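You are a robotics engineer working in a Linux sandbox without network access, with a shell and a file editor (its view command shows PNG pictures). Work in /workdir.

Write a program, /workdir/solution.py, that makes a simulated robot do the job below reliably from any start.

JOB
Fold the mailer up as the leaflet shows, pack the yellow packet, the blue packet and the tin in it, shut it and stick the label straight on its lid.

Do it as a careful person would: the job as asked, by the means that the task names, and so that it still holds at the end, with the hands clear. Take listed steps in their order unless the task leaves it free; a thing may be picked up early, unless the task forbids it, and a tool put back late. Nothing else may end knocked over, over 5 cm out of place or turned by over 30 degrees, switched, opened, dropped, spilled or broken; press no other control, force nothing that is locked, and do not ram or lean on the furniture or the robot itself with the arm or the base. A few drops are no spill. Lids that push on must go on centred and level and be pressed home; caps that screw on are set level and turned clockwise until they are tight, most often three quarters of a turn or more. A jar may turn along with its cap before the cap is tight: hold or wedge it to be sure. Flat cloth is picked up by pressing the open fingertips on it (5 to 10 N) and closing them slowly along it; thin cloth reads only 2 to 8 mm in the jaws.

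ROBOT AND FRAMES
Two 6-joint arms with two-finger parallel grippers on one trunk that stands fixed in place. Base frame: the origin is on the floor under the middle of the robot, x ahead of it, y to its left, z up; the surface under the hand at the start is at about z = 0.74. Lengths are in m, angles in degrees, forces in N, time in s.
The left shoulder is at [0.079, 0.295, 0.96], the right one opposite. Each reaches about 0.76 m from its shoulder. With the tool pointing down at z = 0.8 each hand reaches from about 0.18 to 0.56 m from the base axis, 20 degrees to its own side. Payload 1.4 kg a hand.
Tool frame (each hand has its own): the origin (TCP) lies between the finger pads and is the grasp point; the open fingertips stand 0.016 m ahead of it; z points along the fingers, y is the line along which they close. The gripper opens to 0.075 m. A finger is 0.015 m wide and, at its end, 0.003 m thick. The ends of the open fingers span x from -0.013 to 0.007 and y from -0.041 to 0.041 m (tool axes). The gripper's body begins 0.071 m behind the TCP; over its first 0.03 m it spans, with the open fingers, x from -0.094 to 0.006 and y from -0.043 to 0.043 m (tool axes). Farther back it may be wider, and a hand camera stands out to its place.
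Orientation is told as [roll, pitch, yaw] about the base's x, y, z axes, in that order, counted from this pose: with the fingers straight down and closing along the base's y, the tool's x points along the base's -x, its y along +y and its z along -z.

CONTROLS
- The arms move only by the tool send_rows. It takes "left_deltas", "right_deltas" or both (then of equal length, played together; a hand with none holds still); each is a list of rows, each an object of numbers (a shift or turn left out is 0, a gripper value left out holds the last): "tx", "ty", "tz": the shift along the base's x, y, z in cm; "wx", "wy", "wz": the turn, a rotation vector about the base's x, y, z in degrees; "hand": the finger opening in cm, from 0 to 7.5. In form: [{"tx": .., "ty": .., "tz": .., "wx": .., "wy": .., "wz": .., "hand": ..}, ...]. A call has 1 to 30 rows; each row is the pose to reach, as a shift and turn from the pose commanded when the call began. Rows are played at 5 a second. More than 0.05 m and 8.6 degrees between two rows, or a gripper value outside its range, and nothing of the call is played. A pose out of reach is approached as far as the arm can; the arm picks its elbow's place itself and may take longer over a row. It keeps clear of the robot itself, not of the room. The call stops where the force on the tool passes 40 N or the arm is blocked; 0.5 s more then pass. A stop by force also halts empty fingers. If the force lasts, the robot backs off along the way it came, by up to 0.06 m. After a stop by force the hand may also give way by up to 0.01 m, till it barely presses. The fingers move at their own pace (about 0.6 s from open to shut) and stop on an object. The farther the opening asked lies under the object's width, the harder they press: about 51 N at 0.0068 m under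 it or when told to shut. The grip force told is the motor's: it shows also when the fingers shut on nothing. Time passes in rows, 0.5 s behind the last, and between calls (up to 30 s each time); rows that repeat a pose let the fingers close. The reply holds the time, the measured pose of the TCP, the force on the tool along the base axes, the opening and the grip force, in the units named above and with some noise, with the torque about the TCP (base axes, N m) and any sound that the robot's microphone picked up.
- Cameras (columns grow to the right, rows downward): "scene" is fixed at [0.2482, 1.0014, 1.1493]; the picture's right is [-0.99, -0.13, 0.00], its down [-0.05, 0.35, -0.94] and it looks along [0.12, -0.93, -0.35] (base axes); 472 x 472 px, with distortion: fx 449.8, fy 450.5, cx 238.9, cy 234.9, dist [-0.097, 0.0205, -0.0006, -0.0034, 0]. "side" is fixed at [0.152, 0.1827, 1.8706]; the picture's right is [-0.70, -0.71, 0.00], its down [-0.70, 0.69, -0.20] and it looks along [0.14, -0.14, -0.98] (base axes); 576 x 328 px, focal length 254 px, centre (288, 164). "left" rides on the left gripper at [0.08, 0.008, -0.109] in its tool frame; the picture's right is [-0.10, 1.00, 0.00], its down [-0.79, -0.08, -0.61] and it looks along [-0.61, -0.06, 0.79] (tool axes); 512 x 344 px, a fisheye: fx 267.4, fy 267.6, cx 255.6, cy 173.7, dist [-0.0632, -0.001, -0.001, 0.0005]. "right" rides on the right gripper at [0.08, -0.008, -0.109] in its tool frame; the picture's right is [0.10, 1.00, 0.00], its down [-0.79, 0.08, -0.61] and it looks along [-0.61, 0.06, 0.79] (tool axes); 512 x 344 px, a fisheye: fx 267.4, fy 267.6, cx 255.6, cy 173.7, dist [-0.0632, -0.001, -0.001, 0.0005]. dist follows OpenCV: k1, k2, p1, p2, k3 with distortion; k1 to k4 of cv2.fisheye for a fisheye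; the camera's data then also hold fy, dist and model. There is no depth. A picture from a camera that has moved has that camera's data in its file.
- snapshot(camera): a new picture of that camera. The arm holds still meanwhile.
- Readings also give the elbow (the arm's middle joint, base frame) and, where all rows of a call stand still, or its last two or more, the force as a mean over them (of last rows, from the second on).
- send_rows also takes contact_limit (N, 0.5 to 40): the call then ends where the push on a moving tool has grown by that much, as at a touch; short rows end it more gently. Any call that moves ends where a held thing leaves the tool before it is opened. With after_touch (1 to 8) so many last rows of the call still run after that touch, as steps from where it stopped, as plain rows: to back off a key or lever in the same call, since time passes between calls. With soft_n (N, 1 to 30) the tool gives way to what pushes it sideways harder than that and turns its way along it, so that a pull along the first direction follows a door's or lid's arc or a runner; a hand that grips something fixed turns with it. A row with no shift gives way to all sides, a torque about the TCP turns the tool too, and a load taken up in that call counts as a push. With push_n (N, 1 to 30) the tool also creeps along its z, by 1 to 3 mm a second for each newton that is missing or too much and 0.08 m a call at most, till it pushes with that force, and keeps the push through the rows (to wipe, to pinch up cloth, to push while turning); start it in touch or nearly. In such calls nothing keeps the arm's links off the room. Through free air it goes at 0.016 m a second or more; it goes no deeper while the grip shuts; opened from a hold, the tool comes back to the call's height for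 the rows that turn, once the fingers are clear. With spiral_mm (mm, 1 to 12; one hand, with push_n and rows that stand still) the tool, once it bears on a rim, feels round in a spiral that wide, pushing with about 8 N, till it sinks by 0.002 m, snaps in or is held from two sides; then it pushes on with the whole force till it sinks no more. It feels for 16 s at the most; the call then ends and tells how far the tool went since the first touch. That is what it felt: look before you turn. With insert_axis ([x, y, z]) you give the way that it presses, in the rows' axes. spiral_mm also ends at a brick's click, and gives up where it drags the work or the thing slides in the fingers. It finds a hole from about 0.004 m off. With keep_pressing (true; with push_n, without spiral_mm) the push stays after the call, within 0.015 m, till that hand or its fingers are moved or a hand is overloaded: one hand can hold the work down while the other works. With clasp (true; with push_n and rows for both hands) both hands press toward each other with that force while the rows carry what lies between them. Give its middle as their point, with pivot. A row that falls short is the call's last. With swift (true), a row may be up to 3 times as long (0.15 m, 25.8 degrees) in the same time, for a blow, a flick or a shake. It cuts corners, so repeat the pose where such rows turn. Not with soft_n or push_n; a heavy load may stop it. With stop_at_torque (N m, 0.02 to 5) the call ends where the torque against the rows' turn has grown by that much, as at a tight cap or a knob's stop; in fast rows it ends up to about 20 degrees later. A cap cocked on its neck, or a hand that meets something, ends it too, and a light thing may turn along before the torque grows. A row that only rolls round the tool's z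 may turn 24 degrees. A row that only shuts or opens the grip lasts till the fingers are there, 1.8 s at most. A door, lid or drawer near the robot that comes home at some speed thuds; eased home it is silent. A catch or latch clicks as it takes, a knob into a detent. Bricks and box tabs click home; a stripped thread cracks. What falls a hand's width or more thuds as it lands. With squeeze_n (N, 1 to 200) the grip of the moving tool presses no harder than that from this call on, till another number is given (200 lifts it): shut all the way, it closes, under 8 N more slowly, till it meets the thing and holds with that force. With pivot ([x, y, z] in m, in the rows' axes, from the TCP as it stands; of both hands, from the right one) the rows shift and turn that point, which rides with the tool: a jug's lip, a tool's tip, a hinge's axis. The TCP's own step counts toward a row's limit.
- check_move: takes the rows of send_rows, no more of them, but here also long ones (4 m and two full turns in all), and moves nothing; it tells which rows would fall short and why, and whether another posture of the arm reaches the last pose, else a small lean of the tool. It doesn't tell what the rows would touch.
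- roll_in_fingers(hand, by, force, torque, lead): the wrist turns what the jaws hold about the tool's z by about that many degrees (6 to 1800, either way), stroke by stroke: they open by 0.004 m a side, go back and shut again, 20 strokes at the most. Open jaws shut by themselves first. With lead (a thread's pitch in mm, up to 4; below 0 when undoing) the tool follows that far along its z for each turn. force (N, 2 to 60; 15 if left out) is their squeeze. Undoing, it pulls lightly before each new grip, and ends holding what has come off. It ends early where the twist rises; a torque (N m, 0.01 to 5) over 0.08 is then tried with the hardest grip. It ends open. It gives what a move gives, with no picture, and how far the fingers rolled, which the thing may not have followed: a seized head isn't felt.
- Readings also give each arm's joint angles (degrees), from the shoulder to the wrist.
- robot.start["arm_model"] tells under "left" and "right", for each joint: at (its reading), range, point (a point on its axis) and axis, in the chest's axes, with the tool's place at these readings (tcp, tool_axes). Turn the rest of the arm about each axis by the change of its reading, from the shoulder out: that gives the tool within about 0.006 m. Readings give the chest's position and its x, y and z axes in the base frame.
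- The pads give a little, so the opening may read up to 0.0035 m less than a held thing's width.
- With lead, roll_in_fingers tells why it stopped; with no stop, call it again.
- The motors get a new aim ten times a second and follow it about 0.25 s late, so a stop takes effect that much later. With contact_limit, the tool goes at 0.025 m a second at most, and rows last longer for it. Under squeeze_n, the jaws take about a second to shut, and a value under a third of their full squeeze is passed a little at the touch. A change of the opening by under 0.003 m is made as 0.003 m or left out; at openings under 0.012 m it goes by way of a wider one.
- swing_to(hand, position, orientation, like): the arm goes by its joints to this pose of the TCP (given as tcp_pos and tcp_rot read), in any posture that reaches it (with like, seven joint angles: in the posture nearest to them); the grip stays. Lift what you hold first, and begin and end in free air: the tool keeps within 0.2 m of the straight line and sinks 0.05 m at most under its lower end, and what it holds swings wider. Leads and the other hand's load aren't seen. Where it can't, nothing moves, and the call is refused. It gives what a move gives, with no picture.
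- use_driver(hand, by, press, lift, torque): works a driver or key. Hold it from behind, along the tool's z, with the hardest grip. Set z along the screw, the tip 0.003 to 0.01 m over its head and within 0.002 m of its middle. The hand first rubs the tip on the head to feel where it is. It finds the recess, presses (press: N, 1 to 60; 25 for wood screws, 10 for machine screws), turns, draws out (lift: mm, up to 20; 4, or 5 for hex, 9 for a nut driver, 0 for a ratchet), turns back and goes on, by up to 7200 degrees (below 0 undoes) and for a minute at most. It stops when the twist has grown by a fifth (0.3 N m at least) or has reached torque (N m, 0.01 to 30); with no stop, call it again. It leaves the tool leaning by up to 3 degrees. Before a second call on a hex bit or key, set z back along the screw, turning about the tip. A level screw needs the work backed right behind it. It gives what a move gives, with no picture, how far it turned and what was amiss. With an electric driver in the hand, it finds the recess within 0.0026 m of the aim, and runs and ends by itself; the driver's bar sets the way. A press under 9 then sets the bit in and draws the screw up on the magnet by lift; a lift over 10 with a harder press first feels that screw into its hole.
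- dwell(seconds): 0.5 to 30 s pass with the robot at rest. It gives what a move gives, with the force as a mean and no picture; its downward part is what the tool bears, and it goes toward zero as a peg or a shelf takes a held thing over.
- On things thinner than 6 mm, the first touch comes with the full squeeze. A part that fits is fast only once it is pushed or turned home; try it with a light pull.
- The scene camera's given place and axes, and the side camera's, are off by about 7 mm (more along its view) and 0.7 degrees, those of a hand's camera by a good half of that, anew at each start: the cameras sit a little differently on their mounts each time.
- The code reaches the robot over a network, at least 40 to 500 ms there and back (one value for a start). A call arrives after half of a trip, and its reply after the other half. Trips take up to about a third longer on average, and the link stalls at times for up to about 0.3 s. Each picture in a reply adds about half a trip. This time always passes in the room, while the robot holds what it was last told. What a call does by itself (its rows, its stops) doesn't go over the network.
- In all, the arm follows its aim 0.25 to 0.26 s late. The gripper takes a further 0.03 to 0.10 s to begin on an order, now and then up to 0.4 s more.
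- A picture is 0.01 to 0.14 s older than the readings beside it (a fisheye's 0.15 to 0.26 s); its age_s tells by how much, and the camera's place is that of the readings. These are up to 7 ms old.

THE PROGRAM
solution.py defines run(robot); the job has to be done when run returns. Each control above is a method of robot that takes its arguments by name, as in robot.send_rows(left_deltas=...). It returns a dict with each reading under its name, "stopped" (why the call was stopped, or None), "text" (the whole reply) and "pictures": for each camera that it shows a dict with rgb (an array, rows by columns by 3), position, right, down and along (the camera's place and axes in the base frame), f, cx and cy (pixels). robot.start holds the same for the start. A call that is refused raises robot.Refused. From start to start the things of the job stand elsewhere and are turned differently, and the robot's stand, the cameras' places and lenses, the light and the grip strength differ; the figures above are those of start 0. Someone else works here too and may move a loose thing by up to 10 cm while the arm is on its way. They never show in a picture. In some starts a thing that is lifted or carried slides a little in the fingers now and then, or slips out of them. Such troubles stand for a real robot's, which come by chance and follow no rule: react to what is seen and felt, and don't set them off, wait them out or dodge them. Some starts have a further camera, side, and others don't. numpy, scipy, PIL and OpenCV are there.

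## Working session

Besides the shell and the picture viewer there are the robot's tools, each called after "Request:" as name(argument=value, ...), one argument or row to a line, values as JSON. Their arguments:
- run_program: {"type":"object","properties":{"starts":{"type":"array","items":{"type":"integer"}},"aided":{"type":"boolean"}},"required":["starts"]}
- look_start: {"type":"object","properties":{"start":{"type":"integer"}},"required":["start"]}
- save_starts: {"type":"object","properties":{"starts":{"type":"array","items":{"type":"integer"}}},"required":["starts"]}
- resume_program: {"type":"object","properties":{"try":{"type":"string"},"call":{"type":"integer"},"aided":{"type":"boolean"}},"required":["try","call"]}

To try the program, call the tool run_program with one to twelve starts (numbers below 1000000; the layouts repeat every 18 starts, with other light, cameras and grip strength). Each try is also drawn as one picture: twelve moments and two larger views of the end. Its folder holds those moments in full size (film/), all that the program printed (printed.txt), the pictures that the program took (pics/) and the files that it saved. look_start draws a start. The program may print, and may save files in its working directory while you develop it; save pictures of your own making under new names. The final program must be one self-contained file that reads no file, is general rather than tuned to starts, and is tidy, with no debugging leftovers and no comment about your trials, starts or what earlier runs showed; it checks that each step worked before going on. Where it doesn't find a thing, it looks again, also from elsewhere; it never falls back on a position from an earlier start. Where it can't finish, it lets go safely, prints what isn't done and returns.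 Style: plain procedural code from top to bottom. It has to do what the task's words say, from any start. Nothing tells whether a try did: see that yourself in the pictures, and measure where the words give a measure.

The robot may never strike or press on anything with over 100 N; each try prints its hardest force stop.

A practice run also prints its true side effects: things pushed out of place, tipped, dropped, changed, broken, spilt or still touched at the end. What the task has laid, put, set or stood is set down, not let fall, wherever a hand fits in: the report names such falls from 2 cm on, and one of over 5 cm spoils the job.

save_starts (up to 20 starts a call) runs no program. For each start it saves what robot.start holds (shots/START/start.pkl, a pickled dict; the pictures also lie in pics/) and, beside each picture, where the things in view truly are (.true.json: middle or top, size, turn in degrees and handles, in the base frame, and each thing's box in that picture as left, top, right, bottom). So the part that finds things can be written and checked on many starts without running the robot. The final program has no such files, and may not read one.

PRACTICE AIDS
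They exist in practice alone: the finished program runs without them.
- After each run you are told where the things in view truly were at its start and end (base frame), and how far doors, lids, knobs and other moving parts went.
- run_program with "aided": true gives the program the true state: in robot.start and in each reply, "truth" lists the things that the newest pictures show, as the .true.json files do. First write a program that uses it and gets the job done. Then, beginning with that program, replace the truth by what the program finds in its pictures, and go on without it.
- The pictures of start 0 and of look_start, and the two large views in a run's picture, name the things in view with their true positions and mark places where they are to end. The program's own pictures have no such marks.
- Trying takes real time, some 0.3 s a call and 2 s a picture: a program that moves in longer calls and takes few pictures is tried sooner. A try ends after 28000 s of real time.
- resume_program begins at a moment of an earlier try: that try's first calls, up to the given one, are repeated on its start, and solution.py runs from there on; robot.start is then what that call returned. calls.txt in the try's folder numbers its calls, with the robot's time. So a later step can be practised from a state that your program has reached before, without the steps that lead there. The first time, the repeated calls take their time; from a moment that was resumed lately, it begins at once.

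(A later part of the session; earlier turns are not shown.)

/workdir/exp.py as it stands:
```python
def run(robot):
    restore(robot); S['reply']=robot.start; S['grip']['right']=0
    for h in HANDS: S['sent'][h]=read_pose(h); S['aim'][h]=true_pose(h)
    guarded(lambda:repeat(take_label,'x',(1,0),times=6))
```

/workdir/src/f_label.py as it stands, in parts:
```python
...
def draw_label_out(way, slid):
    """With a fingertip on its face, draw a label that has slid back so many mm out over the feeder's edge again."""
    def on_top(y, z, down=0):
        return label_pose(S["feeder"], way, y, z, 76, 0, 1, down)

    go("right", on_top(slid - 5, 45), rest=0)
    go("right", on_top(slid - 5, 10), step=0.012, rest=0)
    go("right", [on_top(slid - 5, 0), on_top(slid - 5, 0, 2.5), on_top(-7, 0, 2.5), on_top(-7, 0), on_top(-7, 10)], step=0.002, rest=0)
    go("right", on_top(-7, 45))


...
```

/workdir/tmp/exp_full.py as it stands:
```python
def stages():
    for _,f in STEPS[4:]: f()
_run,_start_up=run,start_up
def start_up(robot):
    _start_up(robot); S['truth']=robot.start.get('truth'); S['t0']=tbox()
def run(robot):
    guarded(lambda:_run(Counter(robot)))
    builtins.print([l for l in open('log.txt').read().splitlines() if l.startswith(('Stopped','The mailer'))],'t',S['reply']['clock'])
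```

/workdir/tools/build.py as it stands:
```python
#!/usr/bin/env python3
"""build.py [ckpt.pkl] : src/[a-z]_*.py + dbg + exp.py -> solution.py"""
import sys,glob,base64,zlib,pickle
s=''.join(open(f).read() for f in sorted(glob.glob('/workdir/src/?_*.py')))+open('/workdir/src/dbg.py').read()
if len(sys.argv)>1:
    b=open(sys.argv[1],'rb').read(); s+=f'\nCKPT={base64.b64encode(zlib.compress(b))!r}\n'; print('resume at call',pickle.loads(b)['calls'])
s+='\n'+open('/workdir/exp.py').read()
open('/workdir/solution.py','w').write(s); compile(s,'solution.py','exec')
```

```bash
cd /workdir; cat src/e_lid.py src/dbg.py
```

```text
# ---------------------------------------------------------------- packing and shutting

def lean_lid():
    """Bend the lid back, out of the wrist's way, while the left hand holds its side wall."""
    use_tip("right")

    def place(angle, push=0):
        along, across = np.array([0, sind(angle), cosd(angle)]), np.array([0, cosd(angle), -sind(angle)])
        R = lean(135, np.interp(angle, (-12, 66), (70, 50)), 8)
        return at((45, 54, 74.5) + 75 * along - 4 * across, R), pushing(*(push * across))

    start = place(-25)[0]
    travel("right", shifted(start, pushing(0.05, -0.03, 0.01)), 0, rest=0)
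    go("right", [start] + [place(a, 1.8) for a in (0, 20, 40, 64)], step=0.015)
    sh("right", "leant")  #DBG
    go("right", [place(40), place(10), shifted(start, pushing(0.1, -0.03, 0.01))], step=0.025, rest=0)
    go("right", at((210, -30, 200), lean(170, 45)))
    expect({"lid": -23})
    return S["angles"]["lid"] < -13


def lies_inside(name):
    """Whether the good shows inside the mailer, from above its left wall."""
    glide("left", at((-100, 0, 130), lean(0, 18)), OPEN)
    top = [(x, y, 3 + (len(S["packed"]) + 1) * GOOD[2]) for x in range(-70, 71, 4) for y in range(-46, 47, 4)]
    share = colour_mask(look("left"), name, apply(S["box"], np.array(top) / 1000)).mean()
    print("#DBG inside", name, share)
    return share > 0.08


def pack_good():
    """Stack one more good in the middle of the mailer."""
    def held(x, z):
        return good_grasp(S["box"] @ pose(p=np.array([x + 4, 4, z]) / 1000), tilt)

    name, tilt = pick_good(sorted(S["goods"], key=lambda name: gap(S["goods"][name], S["box"])[0]))
    floor = 3 + len(S["packed"]) * GOOD[2]
    glide("left", held(-270, 35))
    find_mailer("lid")
    if holds_good():
        go("left", [held(-175, 35), held(-175, 92), held(0, 92)], rest=1)
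    packed = holds_good()
    if packed:
        set_down(held(0, floor))
        go("left", held(0, 92), rest=0)
        lies_inside(name)  #DBG
    else:
        packed = lies_inside(name)
    go("left", [held(-130, 92), held(-270, 70)], rest=0)
    sh("left", "packed")  #DBG
    if packed:
        S["packed"].append(name)
        del S["goods"][name]
    else:
        search_goods([name])
    return packed


def hold_wing():
    """The left hand takes the upright lid by its faces, reaching over the flat wing."""
    def grasp(y, back=0):
        R = lean(0, 54, 180)
        return at(np.array([-66, y, np.interp(y, (54, 80), (126, 120))]) - R[:, 2] * back, R)

    use_tip("left")
    start = on_panel("lid", 0, 183)[1] + 2
    travel("left", grasp(start, 90), OPEN, rest=0)
    go("left", grasp(start), step=0.02)
    sh("left", "round")  #DBG
    closing = zip(np.linspace(start, 54, 7)[1:], (60, 45, 30, 18, 10, 0))
    go("left", [(grasp(y), np.zeros(3), opening) for y, opening in closing], squeeze_n=200)
    sh("left", "gripped")  #DBG
    if holds_card("left"):
        go("left", (grasp(54), -4 * UP))
        return True
    let_go("left", OPEN, 90)
    find_mailer("lid")
    return False


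def fold_tuck():
    use_tip("right")
    hold = S["aim"]["left"]

    def place(angle, push=0):
        heading, tilt = (np.interp(angle, (-12, 70, 140), row) for row in ((182, 186, 174), (62, 52, 46)))
        along, across = np.array([0, -sind(angle), cosd(angle)]), np.array([0, cosd(angle), sind(angle)])
        hinge = (30, 54 - push * cosd(min(angle, 100)), 179)
        return at(hinge + 57 * along + 5 * across, lean(heading, tilt, -10)), pushing(*(-push * across))

    start = place(-20)[0]
    travel("right", shifted(start, pushing(0.075, -0.04, 0)), 0, rest=0)
    go("right", [shifted(start, pushing(0.065, 0, 0)), start], step=0.02, rest=0)
    push = 6.0
    for angle in (15, 35, 55, 75, 95, 117, 140):
        for _ in range(3):
            T, F = place(angle, push)
            move({"right": [(T, F)], "left": [(hold, pushing(0, 0.7 * push * cosd(angle), -3))]}, step=0.012)
            lag = (apply(T, TIP / 1000) - apply(true_pose("right"), TIP / 1000)) @ unit(F) * 1000
            sh("right", "tuck %d %.1f" % (angle, push))  #DBG
            push = np.clip(push + 0.2 * lag, 2, 7.5)
            if lag < 7:
                break
    move({"right": [place(a) for a in (115, 90, 60)] + [shifted(place(60)[0], pushing(0.13, 0, 0))], "left": [(hold, -4 * UP)]}, step=0.015, rest=0)
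    sh("right", "tucked")  #DBG
    expect({"tuck": 74})
    return S["angles"]["tuck"] > 62


def fold_wing(hand, give=0):
    """Turn a wing in, and on against the lid, which gives way by so many mm meanwhile."""
    sg = SIDE[hand]
    use_tip(hand)

    def place(angle, push=0):
        heading, tilt, roll, z = (np.interp(angle, (-18, 80, 162), row) for row in ((3, 2, -42), (54, 62, 75), (5, 41, 80), (136, 126, 136)))
        along, across = np.array([sg * cosd(angle), -sind(angle), 0]), np.array([sg * sind(angle), cosd(angle), 0])
        y = 54 + give * np.interp(angle, (-18, 20, 90, 140, 164), (0.3, -0.17, 0, 0.42, 1))
        return at((79.3 * sg, y, z) + 46 * along + 5 * across, lean(90 + sg * (90 + heading), tilt, roll * sg)), pushing(*(-push * across))

    start = place(-22)[0]
    go(hand, [shifted(start, pushing(0.055 * sg, -0.04, 0.005)), shifted(start, pushing(0.045 * sg, 0, 0.005)), start], 0, step=0.025, rest=0)
    go(hand, [place(a, 1.8) for a in (0, 25, 50, 80, 110, 140, 164)], step=0.012, rest=15)
    sh(hand, "wing")  #DBG
    folded_in = is_resisted(hand)
    go(hand, [place(a) for a in (140, 110, 78)], step=0.012, rest=0)
    go(hand, shifted(place(78)[0], pushing(0.06 * sg, 0, 0)), rest=0)
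    sh(hand, "winged")  #DBG
    expect({f"{hand} wing": 91, "lid": 0})
    return folded_in and S["angles"][f"{hand} wing"] > 60


def steady_front():
    """The right hand holds the front wall, low enough to stay under the tuck flap."""
    grasp = at((30, -55, 51), lean(180, 50))
    above = shifted(backed(grasp, 20), pushing(0, -0.008, 0.05))
    travel("right", above, 30, rest=0)
    go("right", grasp, step=0.02)
    go("right", grasp, 0)
    sh("right", "front")  #DBG
    if holds_card("right"):
        go("right", (grasp, -4 * UP))
        return True
    go("right", [(grasp, np.zeros(3), 30), above])
    locate()
    return False


def nod_lid():
    """The left hand bends the lid forward so that it stays upright."""
    hold = inv(S["box"]) @ S["aim"]["left"]
    nod = folded({"back": 90, "lid": 24})["lid"] @ inv(folded({"back": 90})["lid"])
    go("left", [(S["box"] @ between(np.eye(4), nod, 0.5) @ hold, -4 * UP), (S["box"] @ nod @ hold, -4 * UP), (S["box"] @ hold, -4 * UP)], twist=4)


def lower_lid():
    """Pinch the tuck flap toward the lid, lead its edge in behind the front wall, and push the lid down."""
    start = S["angles"]["lid"] - 11
    use_tip("left")

    def place(angle, tilt, opening, load=1.0, lift=0):
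        R = turn((1, 0, 0), tilt) @ lean(0, np.interp(angle, (0, 40), (34, 22)))
        along, across = np.array([0, -sind(angle), cosd(angle)]), np.array([0, cosd(angle), sind(angle)])
        point = (-10, 54, 74.5 + lift) + 75 * along + 1.5 * across
        return at(point, R, (0, opening / 2, 16)), pushing(*(-load * (1.5 * across + 2 * along))), opening

    def pressed(angle, tilt, opening, load):
        return place(angle, tilt, opening)[0], -load * UP, opening

    above = place(start, 6, 68, 0, 72)[0]
    go("left", [shifted(above, pushing(-0.12, 0, 0)), above], 68, rest=0)
    go("left", place(start, 3, 68, 0, 45), step=0.02, rest=0)
    go("left", place(start + 3, 0, 66, 0.3), step=0.01)
    sh("left", "over")  #DBG
    for angle, tilt, opening in ((5, 0, 52), (22, 0, 45), (40, 19, 44), (52, 30, 44), (65, 38, 44), (66, 24, 44)):
        if angle > start:
            go("left", place(angle, tilt, opening), step=0.01, twist=4)
            sh("left", "shut %d" % angle)  #DBG
    go("left", pressed(70, 8, 44, 3.2), step=0.01, twist=4)
    sh("left", "shut 70")  #DBG
    go("left", [pressed(70 + i, 8, 44 + 3 * i, 3.5) for i in range(1, 11)])
    sh("left", "shut 80")  #DBG
    go("left", [pressed(91, 6, 74, 3.5), pressed(91, 6, 74, 8)], step=0.005, rest=5)
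    sh("left", "pressed")  #DBG
    let_up("left", 60, 0.006)
    go("left", shifted(S["aim"]["left"], pushing(-0.06, 0, 0.04)))
    S["angles"].update(tuck=88, lid=50)
    expect({"lid": 90})
    if S["angles"]["lid"] > 65:
        return True
    locate("lid", "tuck")
    return False


def press_lid():
    """Press the lid home near its front edge."""
    R, z = lean(0, 22), on_panel("lid", 0, 212)[2] + 4
    go("left", at((0, -30, z + 40), R), 0, rest=0)
    press("left", 0, -30, R, (0, 0, -2), z)
    go("left", [(at((0, -30, 77), R), -load * UP) for load in (4, 12)], step=0.004, rest=5)
    sh("left", "home")  #DBG
    let_up("left", 60, 0.006)
    go("left", at((-70, -45, 170), R), OPEN)
    expect({"lid": 90})
    return S["angles"]["lid"] > 82


def pack():
    repeat(lean_lid, "the lid could not be bent back")
    let_go("left", 40, 70)
    go("left", at((-190, -20, 110), lean(0, 20)))
    checkpoint("lean")  #DBG
    while S["goods"]:
        repeat(pack_good, "a thing to be packed slipped out again and again")


def fold_flaps():
    find_mailer("lid")
    repeat(hold_wing, "the lid could not be grasped")
    nod_lid()
    expect({"lid": 0})
    repeat(fold_tuck, "the tuck flap could not be folded")
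    repeat(fold_wing, "the right wing could not be folded", "right")
    repeat(steady_front, "the front wall could not be grasped")
    let_go("left", 40, 105)
    locate("lid")
    repeat(fold_wing, "the left wing could not be folded", "left", 24)
    go("right", S["aim"]["right"], 30)
    go("right", [shifted(backed(S["aim"]["right"], 30), UP * 0.04), shifted(S["aim"]["right"], pushing(0.13, 0, 0.05))])
    find_mailer("lid")


def shut():
    repeat(lower_lid, "the lid could not be tucked in")
    repeat(press_lid, "the lid does not go home")


import pickle
np.set_printoptions(precision=4, suppress=True, linewidth=200)
MUTE=[]
def angles(t=None):
    t=t or S['reply'].get('truth') or []
    t=[x for x in t if not(abs(x.get('now',0)-90)<2.6 and ('wall' in x['name'] or 'ear' in x['name']))]
    m=[x for x in t if x['name']=='mailer']
    return ' '.join(f"{''.join(w[0] for w in x['name'].split()[1:]) if x['name']!='mailer lid' else 'lid'}={x['now']:.0f}" for x in t if abs(x.get('now',0))>2.5 and not any(k in x['name'] for k in MUTE))+(" |%.0f %.0f %.0f %.0f t%.0f"%(*np.array(m[0]['centre'])*1000,m[0]['yaw'],m[0]['tilt']) if m else '')
def sh(h,tag=''):
    pt=S['tip'][h]*1000
    f=lambda T:apply(inv(S['box'])@T,np.array(pt)/1000)*1000
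    j=lambda v,n=0:','.join('%.*f'%(n,x) for x in v)
    print(tag,h[0],'t%.0f'%S['reply']['clock'],j(f(true_pose(h))),'e',j(f(true_pose(h))-f(S['aim'][h])),'F',j(force(h)@S['box'][:3,:3]),'w%.1f'%width(h),angles())
def dump():
    print('STATE',repr({k:{h:np.round(S[k][h],6).tolist() for h in HANDS} for k in ('offset','mount','slack','sent','aim')}|{'box':np.round(S['box'],6).tolist()}))
import base64, zlib
class Counter:
    def __init__(s,r,n=0): s.r=r; s.n=n; s.start=r.start; s.Refused=r.Refused
    def __getattr__(s,k):
        f=getattr(s.r,k)
        def g(**kw):
            s.n+=1; o=f(**kw)
            for l in o.get('text','').splitlines():
                if l and not l.startswith(('left_','right_','clock','chest','truth','right joints','left joints','stops so far','taken','picture','scene','left:','right:')): print('!!',l[:170])
            if 'truth' in o: S['truth']=o['truth']; S['truths']=S.get('truths',[])[-3:]+[o['truth']]
            return o
        return g
def checkpoint(name):
    if name in('calibrate','turn_blank') and S.get('truth') is not None:
        B=tbox() if name=='turn_blank' else S.get('t0')
        if B is not None: S['tcorr']=S['box']@inv(B)
    st={k:v for k,v in S.items() if k not in ('robot',)}; st['calls']=S['robot'].n
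    st['reply']={k:v for k,v in S['reply'].items() if k!='pictures'}
    pickle.dump(st,open(f'ck_{name}.pkl','wb')); print('CK',name,S['robot'].n)
def restore(robot):
    S.clear(); S.update(pickle.loads(zlib.decompress(base64.b64decode(CKPT)))); S['robot']=Counter(robot,S['calls'])
    S.setdefault('clicks',0); S.setdefault('grip',{h:float(np.clip(round(width(h)),0,75)) for h in HANDS}); S.setdefault('push',{h:np.zeros(3) for h in HANDS}); S.setdefault('tip',{h:np.array([0,0,.016]) for h in HANDS})

def FB(*f): return S['box'][:3,:3]@np.array(f,float)
def tip(h): return apply(inv(S['box'])@true_pose(h),S['tip'][h])*1000
def tbox():
    m=[x for x in S.get('truth') or [] if x['name']=='mailer']
    return on_table(*m[0]['centre'][:2],m[0]['yaw']) if m else None
def sync():
    if 'tcorr' not in S: S['tcorr']=S['box']@inv(tbox())
    if tbox() is not None: S['box']=S['tcorr']@tbox()
def ang(n): return [x['now'] for x in S.get('truth') or [] if x['name']=='mailer '+n]
def fest(h):
    """force at the tip from the joints' deflection, box frame"""
    q=ik(h,read_pose(h))[0]; qc=ik(h,S['sent'][h])[0]; J=jacobian(h,q,apply(read_pose(h),S['tip'][h]))[:,:3]
    w=1/(LAG*STIFFNESS); return np.linalg.lstsq(J*w[:,None],(qc-q)*STIFFNESS*w,rcond=None)[0]@S['box'][:3,:3]
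def both(paths,grips=None,**o): return move({h:joint_path(h,S['aim'][h],T) for h,T in paths.items()},grips,**o)
def A(): return angles().split('|')[0]
def cen(n):
    r=[x['centre'] for x in S['truth'] if x['name']=='mailer '+n]
    return np.array(r[0]) if r else np.full(3,np.nan)
def guard(mm=25):
    m=[x for x in S['truth'] if x['name']=='mailer']; b=S['box']; sync()
    if m and (m[0]['tilt']>6 or gap(b,S['box'])[0]>mm/1000): raise Failed('box moved')
def tnames(): return {x['name']:x for x in S.get('truth') or []}
def dbg_place(name,place):
    c=[x for x in S.get('truth') or [] if x['name']==name.split()[-1]]
    if not c: print('see',name,np.round(flat(place),3)); return
    t=min(c,key=lambda x:np.hypot(*(place[:2,3]-x['centre'][:2]))); T=S.get('tcorr',np.eye(4))@on_table(*t['centre'][:2],t['yaw']); d=flat(inv(T)@place)
    print('see',name,np.round(flat(place),3),'err %.0f,%.0f,%.1f'%(d[0]*1000,d[1]*1000,wrap(2*d[2])/2))
TN={'front':'front wall','back':'back wall','tuck':'tuck flap','lid':'lid'}|{f'{h} {a}':f'{h} {b}' for h in HANDS for a,b in (('front ear','front ear'),('back ear','back ear'),('wing','lid wing'),('outer','outer wall'),('top','wall top'),('inner','inner wall'))}
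def seen(views,unsure,state,doubt,share):
    import time
    tr={}
    for t in S.get('truths',[])[-len(views):]: tr.update({x['name']:x for x in t})
    S['nloc']=S.get('nloc',0)+1; m=tr.get('mailer') or tr.get('mailer inside'); e=''
    if m:
        d=flat(inv(S.get('tcorr',np.eye(4))@on_table(*m['centre'][:2],m['yaw']))@on_table(*state[:3])); e='err %.1f,%.1f,%.1f t%s'%(d[0]*1000,d[1]*1000,d[2],m.get('tilt'))
    mv=flat(inv(S['box'])@on_table(*state[:3]))
    print('LOC',S['nloc'],'t%.0f'%S['reply']['clock'],'share %.2f doubt %.1f moved %.0f,%.0f,%.0f'%(share,doubt[:2].max()*1000,mv[0]*1000,mv[1]*1000,mv[2]),e,' '.join('%s %.0f(%.0f)/%.0f'%(n,state[3+HINGES.index(n)],doubt[3+HINGES.index(n)],tr.get('mailer '+TN[n],{}).get('now',np.nan)) for n in unsure))
    pickle.dump(dict(views=[{k:v for k,v in w.items() if k not in('light','tint','pink','evidence')} for w in views],white=S['white'],box=S['box'],angles=dict(S['angles']),unsure=unsure,truth=tr,tcorr=S.get('tcorr'),state=state),open('loc%02d.pkl'%S['nloc'],'wb'))
    if 0:
        state=state.copy(); bad=[]
        if np.hypot(*d[:2])>.006 or abs(d[2])>3 or share<.55 or doubt[:2].max()>.003: state[:3]=flat(S['tcorr']@on_table(*m['centre'][:2],m['yaw'])); bad.append('pose'); share=1; doubt=doubt*0
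        for i,n in enumerate(HINGES):
            t=tr.get('mailer '+TN[n],{}).get('now')
            if t is not None and n in unsure and abs(t-state[3+i])>10: state[3+i]=t; bad.append(n)
        off=['%s %.0f/%.0f'%(n,S['angles'].get(n,0),tr['mailer '+TN[n]]['now']) for n in HINGES if n not in unsure and 'mailer '+TN[n] in tr and abs(tr['mailer '+TN[n]]['now']-S['angles'].get(n,0))>8]
        if bad or off: print('   SUBST',bad,'OFF',off)
        if m.get('tilt',0)>20: raise Failed('tipped')
    return state,doubt,share
def lab(tag):
    look('right'); t=[x for x in S.get('truth') or [] if x['name']=='label']; B=tbox()
    print('label',tag,'t%.0f w%.2f'%(S['reply']['clock'],width('right')),' '.join(f"{x['centre']} {np.round(apply(inv(B),x['centre'])*1000) if B is not None else ''} yaw {x['yaw']}/{flat(B)[2] if B is not None else 0:.0f} tilt {x['tilt']} {x['foot_top_z']}" for x in t))

def dbg_rows(rows):
    for h,r in rows.items():
        m,T=min(((spare(h,x[0]),x[0]) for x in r),key=lambda a:a[0])
        if m<0: print('LIMIT',h,'%.0f'%m,np.round(np.degrees(ik(h,T)[0])))
def s2(h,t):
    a=[ang(h+' '+n)[0] if ang(h+' '+n) else np.nan for n in('outer wall','wall top','inner wall')]; c=np.cumsum(a); m=tnames().get('mailer')
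    e=tip_place(h)-apply(inv(S['box'])@S['aim'][h],S['tip'][h])*1000
    print(t,'t%.0f w%.1f'%(S['reply']['clock'],width(h)),*a,'X%.1f z%.1f'%(90.8+cosd(c)@[73.08,6.6,73.9],1.5+sind(c)@[73.08,6.6,73.9]),'F%.0f,%.0f,%.0f'%tuple(force(h)@S['box'][:3,:3]),'e%.0f,%.0f,%.0f'%tuple(e),'|%.0f %.0f %.0f t%.0f'%(*np.array(m['centre'][:2])*1000,m['yaw'],m['tilt']) if m else '')
import builtins
def print(*a,**k):
    if __import__('os').environ.get('DRY'): return builtins.print(*a,**k)
    with open('log.txt','a') as f: builtins.print(*a,file=f,**k)
def guarded(f):
    import traceback
    try: f()
    except Exception as e: print(traceback.format_exc()[-700:]); builtins.print('FAILED',repr(e)[:150],'t',S['reply']['clock'])
def lab2(tag):
    t=[x for x in S.get('truth') or [] if x['name']=='label']; F=S['feeder']; R=inv(F)@true_pose('right'); w=width('right'); sg=np.sign(R[1,1])
    n,f=(apply(R,(0,k*sg*w/2000,.016))*1000 for k in(-1,1))
    if t and 'l0' not in S: S['l0']=on_table(*t[0]['centre'][:2],t[0]['yaw'])
    print(tag,'t%.0f w%.1f near %.0f,%.1f,%.1f far %.0f,%.0f'%(S['reply']['clock'],w,*n,*f[1:]),*(['lab',np.round(apply(inv(S['l0']),t[0]['centre'])*1000-[0,0,75]),t[0]['yaw'],t[0]['tilt'],np.round(np.array(t[0]['foot_top_z'])*1000-815)] if t else []))
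```

```bash
cd /workdir
sed -i 's/on_top(slid - 5, 0, 2.5), on_top(-7, 0, 2.5)/on_top(slid - 5, 0, 6), on_top(-7, 0, 6)/' src/f_label.py
cp tmp/exp_full.py exp.py; python3 tools/build.py; python3 -m pyflakes solution.py 2>/dev/null | head; cp -r src tmp/src_071
```

```text
(no output)
```

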